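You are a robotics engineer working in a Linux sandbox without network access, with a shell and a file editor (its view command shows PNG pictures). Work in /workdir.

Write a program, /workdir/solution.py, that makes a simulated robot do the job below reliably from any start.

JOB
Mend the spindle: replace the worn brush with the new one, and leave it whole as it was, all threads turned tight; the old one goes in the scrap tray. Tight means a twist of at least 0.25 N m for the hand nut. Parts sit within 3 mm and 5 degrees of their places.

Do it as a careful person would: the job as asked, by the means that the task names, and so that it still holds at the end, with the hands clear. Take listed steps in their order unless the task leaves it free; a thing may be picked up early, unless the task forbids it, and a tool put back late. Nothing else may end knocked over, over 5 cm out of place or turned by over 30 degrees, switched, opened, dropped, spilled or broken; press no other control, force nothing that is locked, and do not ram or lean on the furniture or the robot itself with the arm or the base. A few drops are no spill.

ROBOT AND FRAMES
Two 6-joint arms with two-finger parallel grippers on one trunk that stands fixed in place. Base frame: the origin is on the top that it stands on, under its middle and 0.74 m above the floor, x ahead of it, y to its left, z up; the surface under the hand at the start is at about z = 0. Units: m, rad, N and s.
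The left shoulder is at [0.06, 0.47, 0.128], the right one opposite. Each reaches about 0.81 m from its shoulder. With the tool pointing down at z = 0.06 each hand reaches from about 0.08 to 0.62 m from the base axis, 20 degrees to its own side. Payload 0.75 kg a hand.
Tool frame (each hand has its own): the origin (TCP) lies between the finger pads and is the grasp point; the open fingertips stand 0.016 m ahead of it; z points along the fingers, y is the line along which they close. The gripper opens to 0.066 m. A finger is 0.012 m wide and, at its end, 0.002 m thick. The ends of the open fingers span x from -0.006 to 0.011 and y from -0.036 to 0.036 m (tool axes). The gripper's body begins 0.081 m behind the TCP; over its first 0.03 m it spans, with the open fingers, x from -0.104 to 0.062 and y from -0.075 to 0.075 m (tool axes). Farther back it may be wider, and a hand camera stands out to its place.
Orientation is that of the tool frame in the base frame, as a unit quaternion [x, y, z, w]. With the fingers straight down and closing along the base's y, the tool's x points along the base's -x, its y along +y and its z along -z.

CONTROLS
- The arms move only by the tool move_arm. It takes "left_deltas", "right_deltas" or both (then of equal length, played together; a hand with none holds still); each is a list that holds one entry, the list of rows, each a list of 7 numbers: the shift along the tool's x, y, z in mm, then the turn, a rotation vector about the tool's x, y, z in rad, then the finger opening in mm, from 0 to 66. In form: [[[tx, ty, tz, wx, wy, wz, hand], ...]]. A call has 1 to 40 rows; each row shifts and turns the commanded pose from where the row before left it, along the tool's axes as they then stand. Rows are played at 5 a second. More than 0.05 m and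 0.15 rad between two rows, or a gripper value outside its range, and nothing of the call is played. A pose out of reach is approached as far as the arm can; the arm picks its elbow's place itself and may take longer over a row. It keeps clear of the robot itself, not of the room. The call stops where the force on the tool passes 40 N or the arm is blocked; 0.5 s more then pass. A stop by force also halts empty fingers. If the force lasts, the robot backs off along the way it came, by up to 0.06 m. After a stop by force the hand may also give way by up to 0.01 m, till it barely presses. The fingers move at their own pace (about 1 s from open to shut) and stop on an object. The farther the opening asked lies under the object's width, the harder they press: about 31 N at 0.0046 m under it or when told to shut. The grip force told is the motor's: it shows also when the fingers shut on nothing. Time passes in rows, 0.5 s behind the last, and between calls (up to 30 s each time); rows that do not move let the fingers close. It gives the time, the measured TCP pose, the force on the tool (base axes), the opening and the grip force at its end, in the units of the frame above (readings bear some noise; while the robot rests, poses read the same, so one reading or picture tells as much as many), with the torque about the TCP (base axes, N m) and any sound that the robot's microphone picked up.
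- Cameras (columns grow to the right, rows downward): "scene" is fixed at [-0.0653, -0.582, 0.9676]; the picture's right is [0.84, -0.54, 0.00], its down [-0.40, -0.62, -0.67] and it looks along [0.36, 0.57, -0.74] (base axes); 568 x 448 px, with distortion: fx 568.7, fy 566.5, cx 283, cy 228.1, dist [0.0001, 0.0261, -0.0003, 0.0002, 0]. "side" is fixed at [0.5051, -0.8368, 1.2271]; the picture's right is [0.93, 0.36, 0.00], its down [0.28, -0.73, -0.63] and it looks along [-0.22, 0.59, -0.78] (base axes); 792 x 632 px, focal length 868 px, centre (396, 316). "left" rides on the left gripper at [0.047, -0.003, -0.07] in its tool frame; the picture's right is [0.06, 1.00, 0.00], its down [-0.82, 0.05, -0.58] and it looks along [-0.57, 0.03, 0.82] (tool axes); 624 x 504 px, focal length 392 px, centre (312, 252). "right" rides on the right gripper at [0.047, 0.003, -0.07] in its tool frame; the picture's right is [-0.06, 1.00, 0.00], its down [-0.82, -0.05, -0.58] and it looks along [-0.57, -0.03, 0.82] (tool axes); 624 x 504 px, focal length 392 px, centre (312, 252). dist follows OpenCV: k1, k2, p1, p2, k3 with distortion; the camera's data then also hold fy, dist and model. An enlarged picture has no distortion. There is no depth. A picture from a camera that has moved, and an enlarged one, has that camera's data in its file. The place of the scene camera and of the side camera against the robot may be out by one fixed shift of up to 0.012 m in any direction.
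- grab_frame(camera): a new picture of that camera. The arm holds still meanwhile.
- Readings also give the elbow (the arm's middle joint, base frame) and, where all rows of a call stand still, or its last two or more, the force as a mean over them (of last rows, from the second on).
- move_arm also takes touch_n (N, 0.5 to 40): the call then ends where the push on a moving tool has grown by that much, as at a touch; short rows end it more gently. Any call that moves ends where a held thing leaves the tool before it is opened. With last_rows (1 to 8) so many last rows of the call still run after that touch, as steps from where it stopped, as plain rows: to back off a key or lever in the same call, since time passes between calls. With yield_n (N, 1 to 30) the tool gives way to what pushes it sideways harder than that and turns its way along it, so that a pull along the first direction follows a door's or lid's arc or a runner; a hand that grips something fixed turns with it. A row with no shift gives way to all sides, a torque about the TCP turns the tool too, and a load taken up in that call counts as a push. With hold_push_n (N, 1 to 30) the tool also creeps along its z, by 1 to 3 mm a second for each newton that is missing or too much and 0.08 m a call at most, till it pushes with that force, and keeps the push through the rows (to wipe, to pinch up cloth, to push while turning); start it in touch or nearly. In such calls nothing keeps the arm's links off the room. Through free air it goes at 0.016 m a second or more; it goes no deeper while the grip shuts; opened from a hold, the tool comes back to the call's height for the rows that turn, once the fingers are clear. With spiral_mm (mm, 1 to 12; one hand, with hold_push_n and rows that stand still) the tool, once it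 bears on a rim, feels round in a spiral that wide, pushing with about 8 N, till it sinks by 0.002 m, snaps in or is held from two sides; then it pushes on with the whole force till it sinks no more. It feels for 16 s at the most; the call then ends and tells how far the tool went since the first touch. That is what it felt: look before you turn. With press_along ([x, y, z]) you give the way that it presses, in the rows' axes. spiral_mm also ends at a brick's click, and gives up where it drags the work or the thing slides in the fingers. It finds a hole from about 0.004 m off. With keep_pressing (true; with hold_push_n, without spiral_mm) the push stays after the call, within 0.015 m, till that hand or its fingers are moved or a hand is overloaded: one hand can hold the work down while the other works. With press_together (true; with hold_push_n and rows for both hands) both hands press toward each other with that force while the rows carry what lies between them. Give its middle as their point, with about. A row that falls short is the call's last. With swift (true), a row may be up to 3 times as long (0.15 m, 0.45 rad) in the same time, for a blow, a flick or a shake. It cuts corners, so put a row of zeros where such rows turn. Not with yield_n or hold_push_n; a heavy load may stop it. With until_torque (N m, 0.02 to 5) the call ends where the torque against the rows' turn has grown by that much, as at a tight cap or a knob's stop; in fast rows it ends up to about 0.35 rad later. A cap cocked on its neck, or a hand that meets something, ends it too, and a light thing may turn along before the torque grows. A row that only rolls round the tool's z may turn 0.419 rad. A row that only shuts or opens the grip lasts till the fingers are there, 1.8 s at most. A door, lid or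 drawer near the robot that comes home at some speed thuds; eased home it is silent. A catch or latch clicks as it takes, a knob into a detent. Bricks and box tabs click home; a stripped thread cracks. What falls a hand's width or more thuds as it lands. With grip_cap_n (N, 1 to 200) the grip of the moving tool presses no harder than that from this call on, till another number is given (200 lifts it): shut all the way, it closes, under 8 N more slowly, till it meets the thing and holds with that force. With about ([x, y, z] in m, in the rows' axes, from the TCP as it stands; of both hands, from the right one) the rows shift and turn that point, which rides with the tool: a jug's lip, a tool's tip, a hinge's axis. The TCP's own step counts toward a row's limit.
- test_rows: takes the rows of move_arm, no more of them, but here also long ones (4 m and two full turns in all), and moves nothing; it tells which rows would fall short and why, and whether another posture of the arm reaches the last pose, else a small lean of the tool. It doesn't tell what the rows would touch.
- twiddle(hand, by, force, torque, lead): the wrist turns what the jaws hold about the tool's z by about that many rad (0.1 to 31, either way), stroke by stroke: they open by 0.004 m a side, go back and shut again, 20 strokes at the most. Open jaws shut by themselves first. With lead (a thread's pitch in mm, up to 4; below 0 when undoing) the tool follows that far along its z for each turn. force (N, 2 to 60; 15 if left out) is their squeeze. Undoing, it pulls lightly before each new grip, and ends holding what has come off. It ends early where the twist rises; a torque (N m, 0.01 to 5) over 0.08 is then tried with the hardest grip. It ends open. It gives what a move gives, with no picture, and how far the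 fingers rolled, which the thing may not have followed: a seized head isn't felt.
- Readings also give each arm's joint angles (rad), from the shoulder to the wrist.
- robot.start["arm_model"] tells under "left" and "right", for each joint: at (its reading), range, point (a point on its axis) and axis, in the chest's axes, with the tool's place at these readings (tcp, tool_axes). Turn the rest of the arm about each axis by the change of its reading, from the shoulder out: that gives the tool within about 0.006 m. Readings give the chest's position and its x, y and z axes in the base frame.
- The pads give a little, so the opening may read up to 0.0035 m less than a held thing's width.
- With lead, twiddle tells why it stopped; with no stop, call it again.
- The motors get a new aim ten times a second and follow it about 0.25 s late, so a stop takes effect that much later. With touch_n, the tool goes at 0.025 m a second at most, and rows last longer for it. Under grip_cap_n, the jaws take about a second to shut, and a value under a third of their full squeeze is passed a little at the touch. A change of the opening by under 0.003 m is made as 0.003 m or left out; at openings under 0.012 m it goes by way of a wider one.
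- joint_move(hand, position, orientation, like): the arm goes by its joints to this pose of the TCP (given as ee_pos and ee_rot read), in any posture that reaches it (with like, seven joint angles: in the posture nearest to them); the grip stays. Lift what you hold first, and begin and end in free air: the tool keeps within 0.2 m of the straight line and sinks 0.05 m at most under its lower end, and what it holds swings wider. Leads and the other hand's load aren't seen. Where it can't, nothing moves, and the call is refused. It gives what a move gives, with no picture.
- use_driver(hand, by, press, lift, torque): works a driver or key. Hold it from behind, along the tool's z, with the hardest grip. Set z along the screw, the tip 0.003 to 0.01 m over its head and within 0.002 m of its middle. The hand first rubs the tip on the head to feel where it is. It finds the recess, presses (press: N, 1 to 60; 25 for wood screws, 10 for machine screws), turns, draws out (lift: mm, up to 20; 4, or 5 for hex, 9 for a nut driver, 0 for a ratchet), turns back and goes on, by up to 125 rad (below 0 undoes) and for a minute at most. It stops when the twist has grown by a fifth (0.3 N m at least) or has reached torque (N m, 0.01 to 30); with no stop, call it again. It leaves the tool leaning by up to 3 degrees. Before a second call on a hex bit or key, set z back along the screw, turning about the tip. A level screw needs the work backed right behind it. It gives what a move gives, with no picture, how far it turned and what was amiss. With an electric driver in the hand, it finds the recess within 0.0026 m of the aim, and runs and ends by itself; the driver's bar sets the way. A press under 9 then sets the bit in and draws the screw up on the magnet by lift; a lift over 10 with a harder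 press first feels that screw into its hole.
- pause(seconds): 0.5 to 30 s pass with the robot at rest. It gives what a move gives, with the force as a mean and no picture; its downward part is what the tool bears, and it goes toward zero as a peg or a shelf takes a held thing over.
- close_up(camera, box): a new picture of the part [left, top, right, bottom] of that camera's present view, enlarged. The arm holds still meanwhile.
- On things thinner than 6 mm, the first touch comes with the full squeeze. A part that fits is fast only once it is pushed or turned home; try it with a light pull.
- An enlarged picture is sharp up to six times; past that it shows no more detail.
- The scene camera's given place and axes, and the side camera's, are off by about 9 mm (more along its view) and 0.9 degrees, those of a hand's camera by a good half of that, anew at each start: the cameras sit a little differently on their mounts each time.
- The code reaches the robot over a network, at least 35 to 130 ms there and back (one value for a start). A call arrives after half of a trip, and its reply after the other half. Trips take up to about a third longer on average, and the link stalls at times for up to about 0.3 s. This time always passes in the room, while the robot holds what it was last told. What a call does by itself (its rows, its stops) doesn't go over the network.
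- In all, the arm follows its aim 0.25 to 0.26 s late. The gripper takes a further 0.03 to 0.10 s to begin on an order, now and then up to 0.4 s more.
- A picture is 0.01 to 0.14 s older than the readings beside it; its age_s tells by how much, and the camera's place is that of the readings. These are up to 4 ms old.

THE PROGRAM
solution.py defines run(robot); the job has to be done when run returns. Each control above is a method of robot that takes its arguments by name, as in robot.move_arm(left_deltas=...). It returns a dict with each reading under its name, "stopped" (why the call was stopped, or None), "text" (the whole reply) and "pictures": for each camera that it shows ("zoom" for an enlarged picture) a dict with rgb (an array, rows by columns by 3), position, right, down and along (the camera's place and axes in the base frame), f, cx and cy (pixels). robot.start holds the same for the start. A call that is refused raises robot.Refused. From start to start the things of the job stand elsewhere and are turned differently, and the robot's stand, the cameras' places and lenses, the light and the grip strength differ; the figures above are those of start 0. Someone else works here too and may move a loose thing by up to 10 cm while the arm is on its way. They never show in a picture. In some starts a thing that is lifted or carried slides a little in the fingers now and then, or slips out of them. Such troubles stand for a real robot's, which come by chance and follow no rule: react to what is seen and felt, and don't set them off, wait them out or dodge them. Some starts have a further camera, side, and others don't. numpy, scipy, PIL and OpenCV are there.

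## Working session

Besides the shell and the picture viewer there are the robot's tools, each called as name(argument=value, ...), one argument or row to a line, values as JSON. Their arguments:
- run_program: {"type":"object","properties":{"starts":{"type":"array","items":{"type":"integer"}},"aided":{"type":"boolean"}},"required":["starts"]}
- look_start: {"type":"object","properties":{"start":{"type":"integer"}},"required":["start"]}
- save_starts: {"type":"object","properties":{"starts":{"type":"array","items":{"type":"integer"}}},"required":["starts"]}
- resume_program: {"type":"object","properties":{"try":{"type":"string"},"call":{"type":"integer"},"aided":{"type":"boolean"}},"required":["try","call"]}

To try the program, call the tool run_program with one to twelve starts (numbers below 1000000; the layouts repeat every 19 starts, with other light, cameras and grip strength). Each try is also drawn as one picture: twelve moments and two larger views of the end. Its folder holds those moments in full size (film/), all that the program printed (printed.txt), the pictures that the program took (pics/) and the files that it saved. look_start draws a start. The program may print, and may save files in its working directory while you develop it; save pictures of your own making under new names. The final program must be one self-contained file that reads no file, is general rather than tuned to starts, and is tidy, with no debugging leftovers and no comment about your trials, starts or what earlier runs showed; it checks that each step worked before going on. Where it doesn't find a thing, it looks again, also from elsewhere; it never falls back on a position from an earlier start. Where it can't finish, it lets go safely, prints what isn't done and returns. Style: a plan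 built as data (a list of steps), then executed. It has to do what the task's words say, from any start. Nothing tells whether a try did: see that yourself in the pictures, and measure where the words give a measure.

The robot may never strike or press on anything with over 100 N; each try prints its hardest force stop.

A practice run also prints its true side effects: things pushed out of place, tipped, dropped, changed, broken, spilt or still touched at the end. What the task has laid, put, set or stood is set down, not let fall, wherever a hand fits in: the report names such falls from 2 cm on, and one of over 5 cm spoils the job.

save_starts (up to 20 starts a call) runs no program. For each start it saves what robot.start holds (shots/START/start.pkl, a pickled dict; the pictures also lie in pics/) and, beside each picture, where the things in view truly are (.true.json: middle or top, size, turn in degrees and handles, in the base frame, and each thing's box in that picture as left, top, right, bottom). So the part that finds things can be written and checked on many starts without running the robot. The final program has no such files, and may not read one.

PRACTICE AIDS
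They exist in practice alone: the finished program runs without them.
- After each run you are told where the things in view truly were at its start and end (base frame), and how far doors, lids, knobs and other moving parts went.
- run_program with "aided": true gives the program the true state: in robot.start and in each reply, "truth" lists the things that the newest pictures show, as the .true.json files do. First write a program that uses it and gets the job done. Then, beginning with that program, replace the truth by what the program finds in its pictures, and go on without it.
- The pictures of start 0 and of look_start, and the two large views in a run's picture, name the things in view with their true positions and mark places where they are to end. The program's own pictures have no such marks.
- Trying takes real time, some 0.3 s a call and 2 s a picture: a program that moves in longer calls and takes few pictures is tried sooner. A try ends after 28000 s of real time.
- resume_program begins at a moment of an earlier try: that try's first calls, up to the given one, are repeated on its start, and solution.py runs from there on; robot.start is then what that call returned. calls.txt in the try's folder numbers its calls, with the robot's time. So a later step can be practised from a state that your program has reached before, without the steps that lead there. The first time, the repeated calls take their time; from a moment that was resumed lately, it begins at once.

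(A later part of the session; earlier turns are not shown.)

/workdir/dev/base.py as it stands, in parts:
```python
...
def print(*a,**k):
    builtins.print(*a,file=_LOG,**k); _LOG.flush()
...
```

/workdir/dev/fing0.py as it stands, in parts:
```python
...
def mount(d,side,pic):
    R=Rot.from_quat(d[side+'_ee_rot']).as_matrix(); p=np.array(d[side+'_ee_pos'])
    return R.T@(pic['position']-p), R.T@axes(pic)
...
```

```bash
cd /workdir; mkdir -p src; cat > src/a_head.py <<'EOF'
import cv2
import numpy as np
from scipy.spatial.transform import Rotation

MM = 0.001
UP = np.array([0.0, 0.0, 1.0])


# ---------------------------------------------------------------- geometry

def unit(v):
    return v / (np.linalg.norm(v, axis=-1, keepdims=True) + 1e-12)


def turn(rotvec):
    return Rotation.from_rotvec(rotvec).as_matrix()


def rotvec(matrix):
    return Rotation.from_matrix(matrix).as_rotvec()


def swing(a, b):
    """The smallest rotation that takes direction a to direction b."""
    axis = np.cross(a, b)
    return turn(unit(axis) * np.arctan2(np.linalg.norm(axis), a @ b))


def heading(angle):
    return np.array([np.cos(angle), np.sin(angle), 0.0])


def flat(v):
    return np.array([v[0], v[1], 0.0])


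class Pose:
    """A place p and axes R. a @ b chains poses; a(points) maps points."""

    def __init__(self, p=(0, 0, 0), R=None):
        self.p = np.array(p, float)
        self.R = np.eye(3) if R is None else np.array(R, float)

    def __matmul__(self, other):
        return Pose(self(other.p), self.R @ other.R)

    def __call__(self, points):
        return np.asarray(points) @ self.R.T + self.p

    @property
    def inv(self):
        return Pose(-self.R.T @ self.p, self.R.T)

    @property
    def axis(self):
        return self.R[:, 2]

    def raised(self, height):
        return Pose(self.p + height * self.axis, self.R)

    def shifted(self, offset):
        return Pose(self.p + offset, self.R)

EOF
cat > src/b_model.py <<'EOF'

# ---------------------------------------------------------------- the parts

BLACK, CREAM, RED = (38, 37, 36), (165, 160, 135), (140, 50, 52)
STEEL, BRASS, BLUE = (150, 150, 150), (150, 105, 25), (45, 70, 105)
WOOD, STRAW, TABLE = (170, 115, 60), (150, 112, 52), (122, 96, 72)
HOLE = (30, 26, 22)


class Solid:
    """An upright cylinder, or an eight-sided prism, of a part (sizes in mm)."""

    def __init__(self, radius, low, high, colour, crisp=True, sides=0):
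        self.radius, self.low, self.high = radius * MM, low * MM, high * MM
        self.colour, self.crisp, self.sides = colour, crisp, sides


def wheel(body, hub, crisp):
    return [Solid(51 if crisp else 49, 0, 17.7, body, crisp), Solid(25, -0.2, 18, hub),
            Solid(18, 18, 30.7, hub), Solid(6, -0.3, 30.8, HOLE)]


SHAPES = {
    "base": [Solid(55, 0, 10, BLUE, False), Solid(22, 10, 34, BLUE, False),
             Solid(22, 34, 40, STEEL), Solid(5, 40, 180, STEEL)],
    "worn brush": wheel(BLACK, BLACK, False),
    "new brush": wheel(STRAW, WOOD, False),
    "spacer": [Solid(19, 0, 14, BRASS), Solid(6, -0.1, 14.1, HOLE)],
    "felt disc": wheel(RED, BLACK, True),
    "cotton mop": wheel(CREAM, BLACK, True),
    "clamp flange": [Solid(29, 0, 4, STEEL), Solid(16, 4, 17, STEEL), Solid(6, -0.1, 17.1, HOLE)],
    "hand nut": [Solid(12, 0, 6, STEEL), Solid(21, 6, 21, BLACK, sides=8)],
}
SEAT = {"base": 0.0, "worn brush": 40.2 * MM, "new brush": 40.2 * MM, "spacer": 71 * MM,
        "felt disc": 85 * MM, "cotton mop": 115.7 * MM, "clamp flange": 146.5 * MM,
        "hand nut": 163.5 * MM}


def stack_shape(names):
    """The solids of the base and of these parts, seated on it."""
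    return [Solid(s.radius / MM, (s.low + SEAT[n]) / MM, (s.high + SEAT[n]) / MM,
                  s.colour, s.crisp, s.sides)
            for n in ["base", *names] for s in SHAPES[n]]


def cast(solids, origin, rays):
    """For each ray in the solids' frame: the distance to the first hit and its shaded colour."""
    origin = np.broadcast_to(origin, rays.shape)
    depth = np.full(len(rays), np.inf)
    colour = np.zeros((len(rays), 3))
    safe = np.where(np.abs(rays[:, 2]) < 1e-9, 1e-9, rays[:, 2])
    a = (rays[:, :2] ** 2).sum(1) + 1e-12
    b = (origin[:, :2] * rays[:, :2]).sum(1)
    c = (origin[:, :2] ** 2).sum(1)
    for s in solids:
        if s.sides:
            angles = (np.arange(s.sides // 2) + 0.5) * 2 * np.pi / s.sides
            normals = np.array([np.cos(angles), np.sin(angles)])
            half = s.radius * np.cos(np.pi / s.sides)
            speed, start = rays[:, :2] @ normals + 1e-12, origin[:, :2] @ normals
            t0, t1 = (-half - start) / speed, (half - start) / speed
            enter, leave = np.minimum(t0, t1).max(1), np.maximum(t0, t1).min(1)
        else:
            root = np.sqrt(np.maximum(b * b - a * (c - s.radius ** 2), 0))
            enter, leave = (-b - root) / a, (-b + root) / a
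        z0, z1 = (s.low - origin[:, 2]) / safe, (s.high - origin[:, 2]) / safe
        cap = np.minimum(z0, z1)
        first = np.maximum(enter, cap)
        hit = (first < np.minimum(leave, np.maximum(z0, z1))) & (first > 0) & (first < depth)
        shade = np.where(cap[hit] > enter[hit], np.where(safe[hit] < 0, 1.0, 0.5), 0.72)
        depth[hit] = first[hit]
        colour[hit] = shade[:, None] * s.colour
    return depth, colour


def outline(solids, eye):
    """Points and tangents on the rims of the solids and on their sides as seen from eye."""
    points, tangents = [], []

    def segment(a, b, count):
        u = (np.arange(count)[:, None] + 1.0) / (count + 1)
        points.append(a + u * (b - a))
        tangents.append(np.tile(unit(b - a), (count, 1)))

    for s in solids:
        if not s.crisp:
            continue
        low, high = UP * s.low, UP * s.high
        count = int(np.clip((s.high - s.low) / (1.2 * MM), 0, 50))
        if s.sides:
            corners = [s.radius * heading(2 * np.pi * k / s.sides) for k in range(s.sides + 1)]
            for a, b in zip(corners, corners[1:]):
                segment(a + low, b + low, 8)
                segment(a + high, b + high, 8)
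                segment(a + low, a + high, count)
            continue
        angles = np.linspace(0, 2 * np.pi, int(30 + 2000 * s.radius), endpoint=False)
        ring = np.c_[np.cos(angles), np.sin(angles), 0 * angles]
        for level in (low, high):
            points.append(s.radius * ring + level)
            tangents.append(np.cross(UP, ring))
        away = np.hypot(eye[0], eye[1])
        if away > 1.2 * s.radius and count:
            for sign in (-1, 1):
                side = s.radius * heading(np.arctan2(eye[1], eye[0]) + sign * np.arccos(s.radius / away))
                segment(side + low, side + high, count)
    return np.vstack(points), np.vstack(tangents)

EOF
cat > src/c_vision.py <<'EOF'

# ---------------------------------------------------------------- seeing

def tones(rgb):
    """Log brightness and two log colour ratios: a colour cast only shifts them."""
    r, g, b = np.moveaxis(np.log(np.asarray(rgb, np.float32) + 12), -1, 0)
    return np.stack([(r + g + b) / 3, 2.5 * (r - g), 1.5 * (g - b)], -1)


class View:
    """A picture with its camera. free marks the pixels that the own fingers leave open."""

    def __init__(self, picture, pose=None):
        self.f, self.centre = picture["f"], np.array([picture["cx"], picture["cy"]])
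        self.rgb = np.ascontiguousarray(picture["rgb"][..., :3])
        if picture.get("dist") is not None:
            def lens(fy):
                return np.array([[self.f, 0, self.centre[0]], [0, fy, self.centre[1]], [0, 0, 1]])
            self.rgb = cv2.undistort(self.rgb, lens(picture.get("fy", self.f)),
                                     np.array(picture["dist"], float), None, lens(self.f))
        axes = np.c_[picture["right"], picture["down"], picture["along"]]
        self.pose = pose or Pose(picture["position"], turn(rotvec(axes)))
        self.size = np.array(self.rgb.shape[1::-1])
        self.free = np.ones(self.rgb.shape[:2], np.uint8)
        self.soft = np.sqrt(cv2.GaussianBlur(self.rgb.astype(np.float32), (0, 0), 0.9) + 4)

    def project(self, points):
        local = self.pose.inv(points)
        return self.centre + self.f * local[..., :2] / np.maximum(local[..., 2:], 1e-3)

    def rays(self, pixels):
        xy = (np.asarray(pixels, float) - self.centre) / self.f
        return unit(np.concatenate([xy, np.ones_like(xy[..., :1])], -1)) @ self.pose.R.T

    def on_plane(self, pixels, height):
        rays = self.rays(pixels)
        return self.pose.p + rays * (height - self.pose.p[2]) / np.minimum(rays[..., 2:], -1e-3)

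    def shows(self, pixels, margin=3):
        inside = np.all((pixels > margin) & (pixels < self.size - margin), -1)
        x, y = np.moveaxis(np.clip(pixels, 0, self.size - 1).astype(int), -1, 0)
        return inside & (self.free[y, x] > 0)

    def sample(self, pixels):
        x, y = np.moveaxis((pixels - 0.5).astype(np.float32), -1, 0)
        return cv2.remap(self.soft, x.copy(), y.copy(), cv2.INTER_LINEAR, borderMode=cv2.BORDER_REPLICATE)

    def normals(self, points, tangents):
        along = unit(self.project(points + 1e-4 * tangents) - self.project(points))
        return np.c_[along[:, 1], -along[:, 0]]

    def find_edges(self, pixels, normals, reach, sign):
        """The offset along each normal of the best edge (brighter ahead where sign > 0)."""
        steps = np.arange(-np.ceil(reach) - 1, np.ceil(reach) + 1.1, 0.5)
        line = self.sample(pixels[:, None] + steps[:, None] * normals[:, None])
        change, steps = line[:, 2:] - line[:, :-2], steps[1:-1]
        power = np.linalg.norm(change, axis=2)
        peak = (power[:, 1:-1] >= power[:, :-2]) & (power[:, 1:-1] > power[:, 2:])
        peak &= change[:, 1:-1].sum(2) * sign[:, None] >= 0
        score = peak * np.minimum(power[:, 1:-1], 1.5) * np.exp(-(steps[1:-1] / reach) ** 2)
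        best, rows = score.argmax(1) + 1, np.arange(len(score))
        before, at, after = (power[rows, best + k] for k in (-1, 0, 1))
        offset = steps[best] + 0.25 * (before - after) / np.minimum(before - 2 * at + after, -1e-6)
        return offset, (score.max(1) > 0) & (at > 0.2)


def paint(view, pixels, things, floor=None):
    """Distance and expected colour at these pixels for things = [(solids, pose), ...]."""
    rays = view.rays(pixels)
    depth, colour = np.full(len(rays), np.inf), np.zeros((len(rays), 3))
    owner = np.full(len(rays), -1)
    if floor is not None:
        colour[:] = floor
    for k, (solids, pose) in enumerate(things):
        d, c = cast(solids, pose.inv(view.pose.p), rays @ pose.R)
        nearer = d < depth
        depth[nearer], colour[nearer], owner[nearer] = d[nearer], c[nearer], k
    return depth, colour, owner


def model_edges(view, solids, pose, others=()):
    """The edges of a part that this view should show: points, pixels, normals, contrast sign."""
    local, tangents = outline(solids, pose.inv(view.pose.p))
    pixels = view.project(pose(local))
    keep = view.shows(pixels)
    local, tangents, pixels = local[keep], tangents[keep], pixels[keep]
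    points = pose(local)
    normals = view.normals(points, tangents @ pose.R.T)
    away = np.linalg.norm(points - view.pose.p, axis=1)
    things = [(solids, pose), *others]
    gap = normals * 0.25 * MM * view.f / away[:, None]
    d0, c0, k0 = paint(view, pixels - gap, things)
    d1, c1, k1 = paint(view, pixels + gap, things)
    seen = (paint(view, pixels, things)[0] > away - 1.5 * MM) & (np.maximum(d0, d1) > away - 1.5 * MM)
    known = (k0 >= 0) & (k1 >= 0)
    contrast = tones(c1) - tones(c0)
    keep = seen & ((k0 == 0) | (k1 == 0)) & (~known | (np.linalg.norm(contrast, axis=1) > 0.15))
    sign = np.where(known & (np.abs(contrast[:, 0]) > 0.55), np.sign(contrast[:, 0]), 0)
    return local[keep], pixels[keep], normals[keep], sign[keep]


def nudged(pose, x, pivot):
    """pose shifted by x[:3] (mm) and turned by x[3:] (degrees) about its own point pivot."""
    R = pose.R @ turn(np.radians(x[3:]))
    return Pose(pose(pivot + x[:3] * MM) - R @ pivot, R)


def solve(residuals, x, spread, scale, rounds=4):
    """Robust least squares from x, with a prior of this spread about zero."""
    prior = np.diag(1.0 / np.asarray(spread, float) ** 2)
    for _ in range(rounds):
        r = residuals(x)
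        J = np.stack([(residuals(x + 1e-3 * e) - r) / 1e-3 for e in np.eye(len(x))], 1)
        weight = 0.5 / (1 + (r / scale) ** 2)
        information = J.T @ (J * weight[:, None]) + prior
        x = x - np.linalg.solve(information, J.T @ (weight * r) + prior @ x)
    return x, np.sqrt(np.diag(np.linalg.inv(information)))


class Fit:
    """A measured pose, the share of the expected edges found there, and its uncertainty."""

    def __init__(self, pose, share, count, spread):
        self.pose, self.share, self.count, self.spread = pose, share, count, spread

    def good(self, share=0.5):
        return self.share >= share and self.count >= 25


def track(views, solids, pose, shift=10.0, lean=3.0, others=(), reach=2.5):
    """Pull a part's model onto the edges in the views. shift (mm) and lean (degrees) are the
    doubt in the given pose; reach (mm) is how far the first edge search goes."""
    pivot = UP * np.mean([s.high for s in solids if s.crisp])
    spin = 30.0 if any(s.sides for s in solids) else 1e-3
    x, doubt = np.zeros(6), np.full(6, np.inf)
    for share in (1, 1, 0.7, 0.5, 0.3, 0.2, 0):
        now, matches, total = nudged(pose, x, pivot), [], 0
        for view in views:
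            local, pixels, normals, sign = model_edges(view, solids, now, others)
            if len(local) < 3:
                continue
            per_mm = MM * view.f / np.linalg.norm(now(pivot) - view.pose.p)
            offset, found = view.find_edges(pixels, normals, max(2.0, share * reach * per_mm, 0.4 * per_mm), sign)
            target = pixels + offset[:, None] * normals
            matches.append((view, local[found], target[found], normals[found], max(1.0, per_mm / 3)))
            total += len(local)
        if sum(len(m[1]) for m in matches) < 12:
            return Fit(pose, 0.0, 0, doubt)

        def residuals(y):
            at = nudged(pose, y, pivot)
            return np.concatenate([((v.project(at(P)) - q) * n).sum(1) / k for v, P, q, n, k in matches])

        x, doubt = solve(residuals, x, [shift] * 3 + [lean, lean, spin], 0.5 + 1.5 * share)
    close = int((np.abs(residuals(x)) < 1.0).sum())
    return Fit(nudged(pose, x, pivot), close / total, close, doubt)


def match(view, solids, pose, reach, others=(), floor=TABLE, zooms=(0.9, 1.0, 1.1)):
    """Slide a drawing of the part over the picture, up to reach (m) from pose.
    Gives the best place and its correlation."""
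    corners = pose(np.array([s.radius * heading(a) + UP * z for s in solids
                             for z in (s.low, s.high) for a in np.arange(8) * np.pi / 4]))
    middle = corners.mean(0)
    away = np.linalg.norm(middle - view.pose.p)
    pixels = view.project(corners)
    step = max(1.0, np.sqrt(np.prod(np.ptp(pixels, axis=0))) / 70)
    size = np.round(view.size / step).astype(int)
    step = view.size / size
    free = cv2.resize(view.free.astype(np.float32), tuple(size), interpolation=cv2.INTER_AREA)
    image = tones(cv2.resize(view.rgb, tuple(size), interpolation=cv2.INTER_AREA))
    span = int(min(reach * view.f / away / step[0], size.max())) + 1
    best = (-1.0, pose)
    for zoom in zooms:
        trial = pose.shifted((middle - view.pose.p) * (zoom - 1))
        box = view.project(corners + trial.p - pose.p) / step
        low = np.maximum(box.min(0) - 8, -span).astype(int)
        high = np.minimum(box.max(0) + 8, size + span).astype(int)
        if np.any(high - low < 8):
            continue
        grid = np.stack(np.meshgrid(np.arange(low[0], high[0]), np.arange(low[1], high[1])), -1)
        _, colour, owner = paint(view, (grid.reshape(-1, 2) + 0.5) * step, [(solids, trial), *others], floor)
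        owner = owner.reshape(grid.shape[:2])
        drawing = cv2.GaussianBlur(tones(colour.reshape(*owner.shape, 3)), (0, 0), 0.6)
        weight = (owner == 0).astype(np.float32)
        rim = cv2.dilate(weight, cv2.getStructuringElement(cv2.MORPH_ELLIPSE, (13, 13)))
        weight = np.maximum(weight, 0.7 * rim * ((owner > 0) | (floor is not None))).astype(np.float32)
        if weight.sum() < 30:
            continue
        shift = np.float32([[1, 0, span - low[0]], [0, 1, span - low[1]]])
        window = tuple(high - low + 2 * span)
        valid, scene = cv2.warpAffine(free, shift, window), cv2.warpAffine(image, shift, window)

        def slide(a, b):
            return cv2.matchTemplate(np.float32(a), np.float32(b), cv2.TM_CCORR).astype(float)

        area = np.maximum(slide(valid, weight), 1e-3)
        cross = seen = drawn = 0
        for k in range(3):
            a, b = scene[..., k] - image[..., k].mean(), drawing[..., k] - drawing[..., k].mean()
            sum_a, sum_b = slide(valid * a, weight), slide(valid, weight * b)
            cross += slide(valid * a, weight * b) - sum_a * sum_b / area
            seen += slide(valid * a * a, weight) - sum_a ** 2 / area
            drawn += slide(valid, weight * b * b) - sum_b ** 2 / area
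        seen, drawn = np.maximum(seen, 1e-3 * area), np.maximum(drawn, 1e-3 * area)
        score = cross / np.maximum(np.sqrt(seen * drawn), 0.4 * (seen + drawn))
        score *= np.minimum(1, area / (0.5 * weight.sum())) * (area > 0.2 * weight.sum())
        y, x = np.unravel_index(score.argmax(), score.shape)
        if score[y, x] > best[0]:
            centre = view.project(middle)
            R = swing(view.rays(centre), view.rays(centre + (np.array([x, y]) - span) * step))
            moved = middle + trial.p - pose.p - view.pose.p
            best = (float(score[y, x]), trial.shifted(R @ moved - moved))
    return best[1], best[0]


# One finger at a closed grip, in tool axes (mm): the tip's corners, and points back along its edges.
TIP_NEAR, TIP_FAR, TIP_OUTER = np.array([[6.9, 0, 16], [-3.1, 0, 16.1], [6.9, 1.55, 16]]) * MM
BACK_FAR, BACK_OUTER = np.array([[-11.8, 0, -36], [19.1, 12.75, -31]]) * MM


def finger_corners(opening, sign):
    corners = np.array([BACK_FAR, TIP_FAR, TIP_NEAR, TIP_OUTER, BACK_OUTER])
    return (corners + [0, opening / 2, 0]) * [1, sign, 1]


def mask_fingers(view, tool, opening):
    for sign in (-1, 1):
        corners = finger_corners(opening, sign)
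        back = corners[[4, 0]] + [[0, sign * 0.03, -0.01], [0, sign * 0.03, -0.01]]
        polygon = view.project(tool(np.vstack([corners, back])))
        cv2.fillPoly(view.free, [np.clip(polygon, -2e4, 2e4).astype(np.int32)], 0)
    view.free = cv2.erode(view.free, np.ones((3, 3), np.uint8), iterations=int(1 + view.f / 200))


def fit_mount(shots, mount):
    """The hand camera's true pose in the tool frame, from the outline of the fingers in
    shots = [(picture, opening), ...]. Gives the pose and the share of edges found."""
    items = []
    for picture, opening in shots:
        points, tangents, outward = [], [], []
        for sign in (-1, 1):
            corners = finger_corners(opening, sign)
            for a, b, count in zip(corners, corners[1:], (30, 16, 2, 30)):
                points.append(np.linspace(a, b, count + 2)[1:-1])
                tangents.append(np.tile(unit(b - a), (count, 1)))
                outward += [-sign] * count
        items.append((View(picture, mount), np.vstack(points), np.vstack(tangents), np.array(outward)))

    view, points, tangents, outward = items[0]
    keep = view.shows(view.project(points), 25)
    normals = (view.normals(points, tangents) * outward[:, None])[keep]
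    light = np.log(view.soft.sum(2))
    offsets = np.mgrid[-15:15.1:0.75, -15:15.1:0.75, -16:16.1:2].reshape(3, -1).T
    local = mount.inv(points[keep])[None] - offsets[:, None] * MM
    pixels = view.centre + view.f * local[..., :2] / local[..., 2:]
    out, inside = (np.clip(pixels + k * normals, 0, view.size - 1).astype(int) for k in (3.5, -3.5))
    step = light[out[..., 1], out[..., 0]] - light[inside[..., 1], inside[..., 0]]
    x = np.r_[offsets[np.clip(step, -0.1, 0.3).mean(1).argmax()], 0, 0, 0]
    for reach in (7, 5, 3, 2, 2):
        matches, total = [], 0
        for view, points, tangents, outward in items:
            view.pose = nudged(mount, x, np.zeros(3))
            pixels, normals = view.project(points), view.normals(points, tangents)
            offset, found = view.find_edges(pixels, normals, reach, outward)
            found &= view.shows(pixels)
            total += view.shows(pixels).sum()
            matches.append((view, points[found], (pixels + offset[:, None] * normals)[found], normals[found]))

        def residuals(y):
            for view, *_ in matches:
                view.pose = nudged(mount, y, np.zeros(3))
            return np.concatenate([((v.project(P) - q) * n).sum(1) * 2 for v, P, q, n in matches])

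        x, _ = solve(residuals, x, [5, 5, 5, 0.6, 0.6, 0.6], reach / 2.5)
    return nudged(mount, x, np.zeros(3)), float((np.abs(residuals(x)) < 1.5).sum() / total)

EOF
cat > dev/dbg.py <<'EOF'
import sys,glob,pickle,json
exec(''.join(open(f).read() for f in sorted(glob.glob('/workdir/src/[a-y]_*.py'))))
np.set_printoptions(precision=2, suppress=True, linewidth=200)
def overlay(view,things,size=450,crop=True):
    im=view.rgb.copy(); im=(255*(im/255.)**0.75).astype(np.uint8); im[view.free==0]//=2
    k=2; im=cv2.resize(im,None,fx=k,fy=k,interpolation=cv2.INTER_CUBIC); allp=[]
    for i,(s,p) in enumerate(things):
        _,px,n,sg=model_edges(view,s,p,[t for j,t in enumerate(things) if j!=i]); allp.append(px)
        for u in px: cv2.circle(im,tuple(np.round((u*k-0.5)*16).astype(int)),20,[(0,255,0),(255,0,255),(0,255,255)][i%3],-1,cv2.LINE_AA,4)
    P=np.vstack(allp) if allp else np.zeros((0,2))
    if crop and len(P):
        c=(P.min(0)+P.max(0))/2*k; h=(np.ptp(P,axis=0).max()/2+25)*k
    else: c=view.size*k/2; h=view.size.max()*k/2
    im=cv2.getRectSubPix(im,(int(2*h),int(2*h)),tuple(map(float,c)))
    return cv2.resize(im,(size,size),interpolation=cv2.INTER_AREA)
def sheet(ims,out='/workdir/tmp/a.jpg',cols=4):
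    ims=list(ims)
    while len(ims)%cols: ims.append(ims[0]*0)
    cv2.imwrite(out,np.vstack([np.hstack(ims[i:i+cols]) for i in range(0,len(ims),cols)])[...,::-1],[1,92])
def toolpose(d,side): return Pose(d[side+'_ee_pos'],Rotation.from_quat(d[side+'_ee_rot']).as_matrix())
FULL=['worn brush','spacer','felt disc','cotton mop','clamp flange','hand nut']
EOF
cat > dev/t1.py <<'EOF'
exec(open('/workdir/dev/dbg.py').read())
import time
for s in range(19):
    d=pickle.load(open(f'shots/{s}/start.pkl','rb')); o=[]
    for side in ('left','right'):
        pic=d['pictures'][side]; m0=toolpose(d,side).inv@View(pic).pose
        m,sh=fit_mount([(pic,d[side+'_opening'])],m0); o+=[(m.p-m0.p)*1000,np.degrees(rotvec(m0.R.T@m.R)),round(sh,2)]
    if s<6 or min(o[2],o[5])<0.85: print(s,*o)
D=pickle.load(open('runs/004_start11/shots.pkl','rb')); d=D['start']; S=np.array([0.28,0.2,0]); ims=[]; mt={}
for side in ('left','right'):
    pic=d['pictures'][side]; m0=toolpose(d,side).inv@View(pic).pose; mt[side]=m0.inv@fit_mount([(pic,d[side+'_opening'])],m0)[0],m0
sh=D['shots']; groups=[sh[0:2],sh[2:4],sh[4:6]]+[[s] for s in sh[6:]]
for k,gr in enumerate(groups):
    if k==11: continue
    vs=[]
    for s in gr:
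        v=View(s['pic']); tool=v.pose@mt[s['cam']][1].inv; v.pose=v.pose@mt[s['cam']][0]; mask_fingers(v,tool,s['o']); vs.append(v)
    t=time.time(); sol=stack_shape(FULL); p,sc=match(vs[0],sol,Pose(S),0.05,floor=None); t1=time.time()
    f=track(vs,sol,p); 
    print(k,round(sc,2),(p.p-S)*1000,(f.pose(UP*.17)-S-UP*.17)*1000,np.degrees(f.pose.axis[:2]),round(f.share,2),f.count,f.spread,round(t1-t,2),round(time.time()-t1,2))
    ims.append(overlay(vs[0],[(sol,f.pose)],400))
sheet(ims[:12])
EOF
python3 dev/t1.py
```

```text
0 [ 7.64 -4.7  11.07] [ 0.1  -0.29 -0.4 ] 0.05 [ -6.   -13.15   7.08] [ 0.11 -0.61  0.18] 0.2
1 [  0.69 -14.53   9.6 ] [-0.07 -0.32  0.69] 0.09 [ 13.48 -13.19   1.37] [ 0.27 -0.26  0.43] 0.26
2 [ 4.92 -8.45  9.39] [ 0.38 -0.4  -0.07] 0.11 [-10.58 -10.02   8.23] [ 0.1  -0.54 -0.58] 0.15
3 [20.91  8.33 -3.  ] [-0.   -0.47 -0.16] 0.18 [-5.33 10.24  2.74] [ 0.06  0.44 -0.19] 0.07
4 [ 16.51 -14.52  -1.35] [0.02 0.13 0.34] 0.14 [12.23 -6.02  6.78] [ 0.21 -0.19  0.15] 0.06
5 [13.71  5.11 -0.25] [0.34 0.08 0.04] 0.1 [  3.72 -11.94  -0.33] [ 0.47 -1.39 -1.03] 0.17
6 [ 3.14 10.19 -5.72] [-0.07  0.01 -0.18] 0.07 [-14.04   7.36   4.95] [-0.24  0.41 -0.45] 0.19
7 [  3.41 -14.28   5.21] [ 0.27 -0.43  0.4 ] 0.11 [-13.51 -14.32   7.84] [ 0.14  0.42 -0.38] 0.14
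8 [ 10.37   7.98 -11.86] [-0.18  0.22  0.03] 0.14 [-11.28 -12.2   -4.63] [-0.14 -0.26  0.48] 0.12
9 [-2.18 10.53 -5.74] [0.36 0.41 0.5 ] 0.21 [  2.8    1.67 -20.4 ] [-3.52 -0.77 -0.38] 0.25
10 [ 0.92 -2.3  -8.51] [ 0.1  -0.17  0.35] 0.07 [10.33 -1.75  9.96] [ 0.27 -0.15  0.28] 0.04
11 [14.54 -0.19  4.52] [0.01 0.15 0.06] 0.17 [-11.28 -14.2   12.07] [ 0.   -0.46 -0.21] 0.2
12 [  8.88 -14.03   1.25] [ 0.15 -0.38 -0.08] 0.12 [-10.37   6.23  -7.4 ] [0.15 0.48 0.48] 0.1
13 [16.58  9.63  3.12] [ 0.32  0.15 -0.21] 0.11 [-10.44  -6.71  -3.54] [-0.16  0.08  0.13] 0.2
14 [20.26  6.37 -2.74] [-0.06 -0.1  -0.03] 0.11 [12.14 -5.61 -2.8 ] [ 0.1  -0.23  0.82] 0.12
15 [ -3.31 -14.99  -0.63] [-0.07 -0.1   0.36] 0.04 [  5.14  -7.74 -14.52] [ 0.21 -0.    0.47] 0.16
16 [22.88 10.67 -4.79] [-0.62 -0.84 -0.45] 0.34 [ 7.59 -6.74  3.42] [-0.3   0.03  0.21] 0.08
17 [10.9  -2.68  7.11] [0.06 0.32 0.59] 0.1 [ -1.23  -1.55 -10.98] [ 0.39 -0.51 -0.67] 0.1
18 [15.13 -6.28 -4.06] [-0.    0.39 -0.09] 0.12 [ -9.07  -9.1  -12.7 ] [ 0.16 -0.01 -0.59] 0.25
0 0.65 [28.7  22.64 17.64] [29.58 21.03 17.23] [2.21 2.05] 0.27 390 [0.14 0.29 0.08 0.11 0.13 3.47] 0.04 0.15
1 0.69 [32.24 12.44 14.92] [33.19 13.78 13.7 ] [ 1.28 -1.76] 0.34 527 [0.08 0.23 0.06 0.08 0.08 1.2 ] 0.05 0.18
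2 0.71 [34.19  6.74 14.66] [31.38 -1.45 13.08] [ 0.02 -0.92] 0.29 409 [0.12 0.22 0.04 0.09 0.08 1.41] 0.06 0.17
3 0.88 [-12.74  21.15  -3.92] [-10.78  19.04   0.83] [0.82 1.03] 0.63 194 [0.17 0.18 0.52 0.22 0.2  1.46] 0.06 0.1
4 0.83 [-13.3   22.27  -7.57] [-11.28  21.3  -16.5 ] [0.65 0.93] 0.42 234 [0.13 0.12 0.82 0.18 0.21 1.77] 0.06 0.1
5 0.83 [-11.7   20.93  -8.81] [-10.93  19.14 -10.18] [ 0.43 -0.18] 0.38 203 [0.12 0.12 0.71 0.2  0.18 1.55] 0.06 0.1
6 0.93 [-12.6   21.42  -5.95] [-11.65  21.84  -6.66] [-0.66  3.05] 0.2 60 [0.21 0.23 0.49 0.54 0.32 1.53] 0.07 0.11
7 0.84 [-17.93   7.63  -6.22] [-18.18   7.08  -2.75] [-1.51 -0.56] 0.42 222 [0.1  0.11 0.46 0.16 0.14 1.36] 0.06 0.11
8 0.73 [ 1.49 24.51 -8.28] [ 3.33 24.61 -2.77] [2.04 1.73] 0.45 229 [0.1  0.09 0.51 0.13 0.15 1.26] 0.06 0.13
9 0.82 [-13.29  -5.27  -4.73] [-12.8   -6.5   -0.73] [-0.69 -1.67] 0.44 236 [0.1  0.1  0.34 0.15 0.17 1.42] 0.06 0.1
10 0.8 [15.03 -8.18 -3.79] [12.75 -7.73 -5.97] [ 1.01 -1.4 ] 0.33 105 [0.23 0.21 0.58 0.22 0.33 1.07] 0.06 0.09
12 0.73 [ -7.66  13.56 -21.37] [ -7.56  14.6  -19.83] [-2.3   4.26] 0.38 211 [0.18 0.21 0.16 0.22 0.21 1.89] 0.05 0.08
13 0.77 [ -3.35   8.92 -27.32] [ -5.67  11.56 -26.2 ] [-0.37  0.11] 0.29 245 [0.26 0.29 0.15 0.14 0.14 1.37] 0.07 0.1
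14 0.84 [-11.65  20.91  -9.  ] [-10.92  19.28 -10.53] [ 0.63 -0.4 ] 0.4 215 [0.12 0.13 0.68 0.18 0.18 1.49] 0.06 0.1
```

View /workdir/tmp/a.jpg

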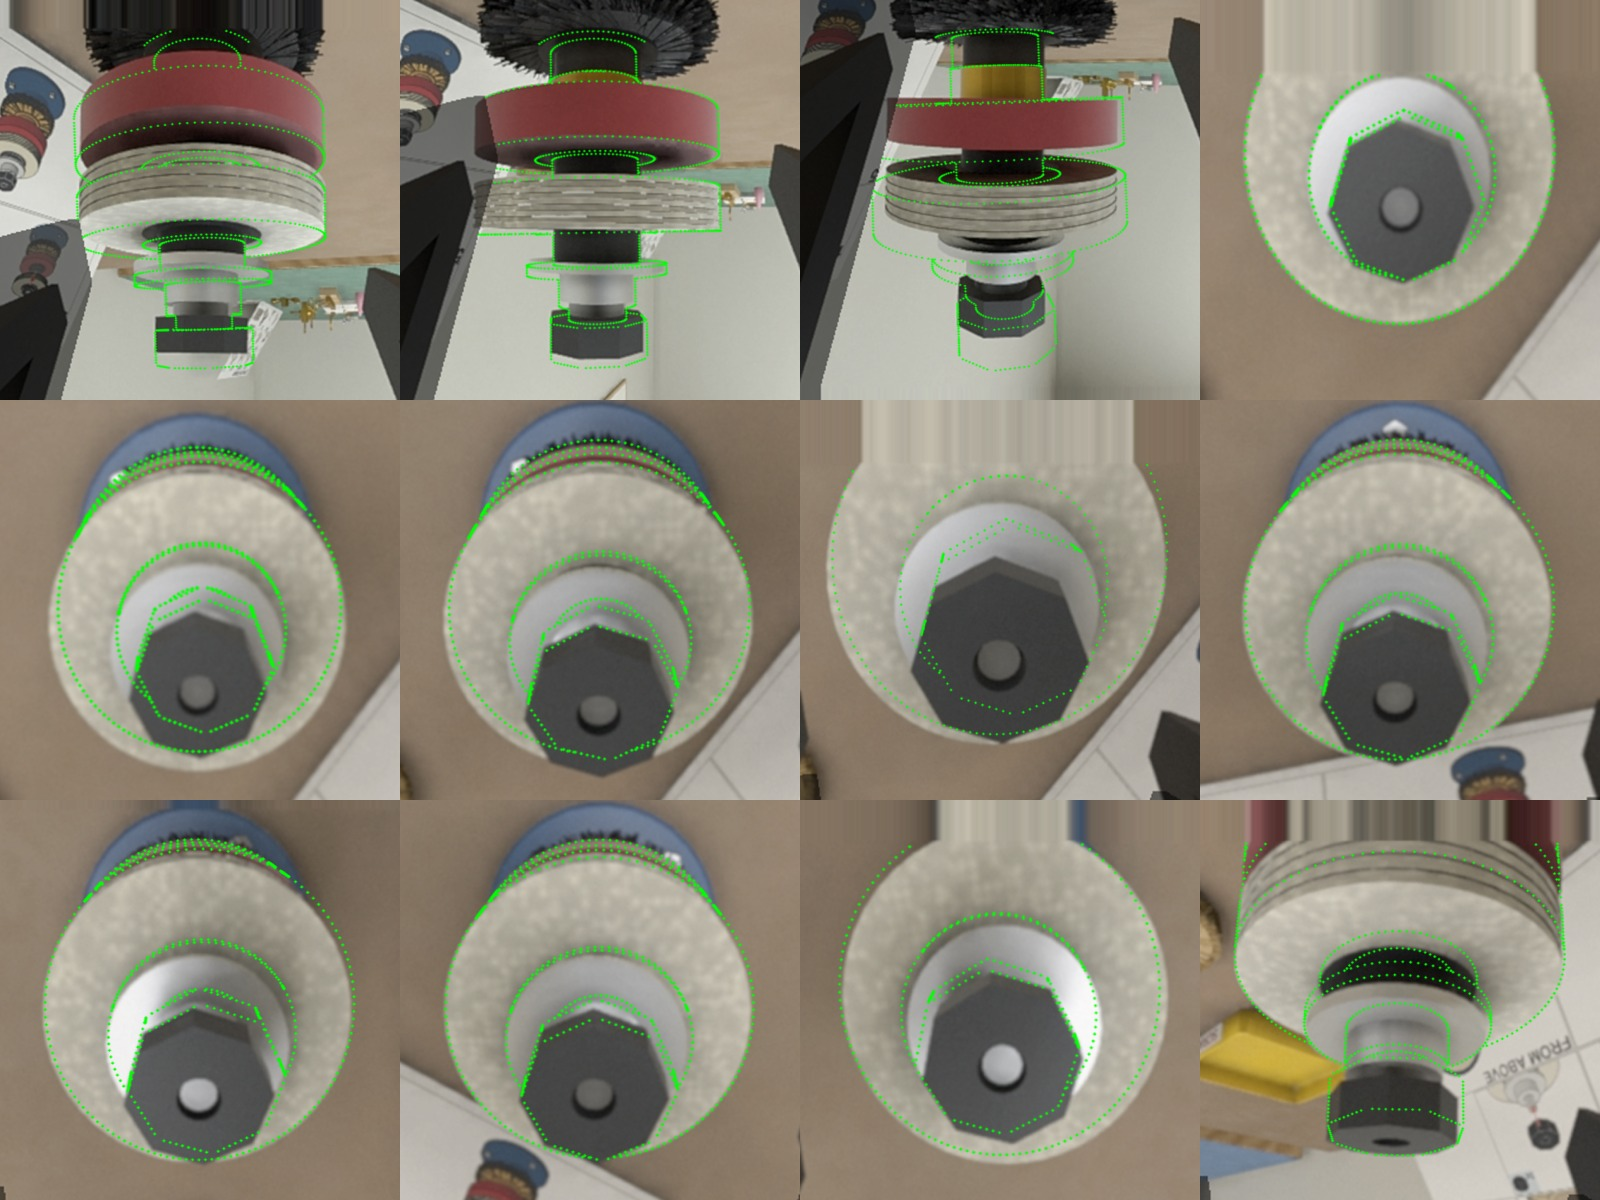

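```bash
cd /workdir; sed -i 's/outward += \[-sign\] \* count/outward += [sign] * count/' src/c_vision.py
python3 - <<'EOF'
s=open('/workdir/dev/t1.py').read()
s=s.replace("floor=None); t1","floor=None); p,sc=match(vs[0],sol,p,0.01,floor=None,zooms=(.94,.97,1,1.03,1.06)); t1")
open('/workdir/dev/t1.py','w').write(s)
EOF
python3 dev/t1.py
```

```text
0 [-6.41 -0.13 10.67] [-1.37 -1.04  0.11] 0.84 [1.56 0.72 1.65] [0.24 0.3  0.08] 0.99
1 [-0.27  0.49 -0.99] [ 0.61 -0.48 -0.19] 0.99 [-5.01 -4.53  5.1 ] [-0.99 -0.79 -0.28] 0.98
2 [-1.7   2.69 -1.68] [ 0.36 -0.54 -0.16] 0.99 [-1.81 -0.1   0.19] [-0.34  0.23  0.6 ] 1.0
3 [-6.53  5.02  6.17] [-1.17  0.99 -0.27] 0.91 [ 2.37 -1.9  -4.16] [ 0.72 -0.54 -0.19] 0.98
4 [-0.78  4.89  1.82] [ 0.24  0.48 -0.17] 0.99 [-2.01 -4.09  0.21] [ 0.6  -0.85 -0.12] 0.99
5 [-2.86  1.24  6.85] [-0.16  0.06  0.31] 0.89 [-0.31 -3.38  1.94] [ 0.03 -0.28  0.02] 0.99
0 0.79 [ 5.26 -0.13  3.84] [ 6.44 -6.    6.72] [ 2.99 -1.54] 0.75 1083 [0.07 0.15 0.04 0.08 0.06 0.85] 0.1 0.16
1 0.8 [11.59  3.49  2.92] [10.78 -1.46  3.97] [ 0.24 -0.34] 0.32 570 [0.12 0.23 0.04 0.07 0.06 3.6 ] 0.11 0.18
2 0.81 [12.92 -5.12  6.18] [17.1  -9.23  5.77] [ 2.91 -1.2 ] 0.74 1073 [0.07 0.12 0.03 0.07 0.05 1.42] 0.13 0.17
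3 0.9 [ 0.45  4.55 -0.43] [-0.04  5.3   0.55] [0.32 0.03] 0.64 196 [0.18 0.18 0.52 0.26 0.27 1.45] 0.12 0.09
4 0.87 [-2.31  7.67  7.72] [-0.14  6.3   3.43] [ 1.56 -1.21] 0.69 387 [0.09 0.09 0.41 0.16 0.16 1.55] 0.13 0.1
5 0.85 [-1.28  6.71  6.07] [0.72 5.35 2.11] [ 1.39 -1.33] 0.64 348 [0.08 0.08 0.29 0.13 0.14 1.4 ] 0.14 0.1
6 0.92 [ 1.47  3.51 -0.34] [2.19 3.51 0.01] [ 0.75 -0.89] 0.61 180 [0.13 0.13 0.3  0.15 0.16 0.79] 0.12 0.09
7 0.87 [0.13 5.36 0.  ] [1.11 5.47 2.3 ] [ 1.36 -0.85] 0.63 337 [0.07 0.07 0.31 0.14 0.13 1.31] 0.13 0.1
8 0.74 [ 0.38  6.47 -2.  ] [1.06 4.79 2.28] [ 1.58 -1.35] 0.7 375 [0.07 0.07 0.26 0.11 0.13 1.13] 0.13 0.1
9 0.87 [1.   5.98 1.6 ] [0.85 5.41 3.44] [ 0.93 -0.51] 0.63 336 [0.07 0.08 0.3  0.13 0.15 1.37] 0.13 0.1
10 0.81 [0.83 4.62 0.72] [0.49 5.38 3.23] [ 0.28 -0.35] 0.68 227 [0.11 0.13 0.31 0.2  0.18 1.24] 0.13 0.1
12 0.79 [-0.96  4.13 -4.98] [ 1.66  4.49 -4.73] [ 1.62 -0.81] 0.67 409 [0.15 0.16 0.13 0.15 0.14 1.88] 0.09 0.08
13 0.8 [ 5.4   0.18 -8.59] [ 3.32  3.57 -6.54] [ 1.21 -0.79] 0.67 597 [0.13 0.13 0.06 0.1  0.1  1.85] 0.11 0.1
14 0.86 [-1.33  6.82  6.14] [0.75 5.34 2.08] [ 1.46 -1.29] 0.63 350 [0.08 0.08 0.31 0.14 0.15 1.4 ] 0.15 0.1
```

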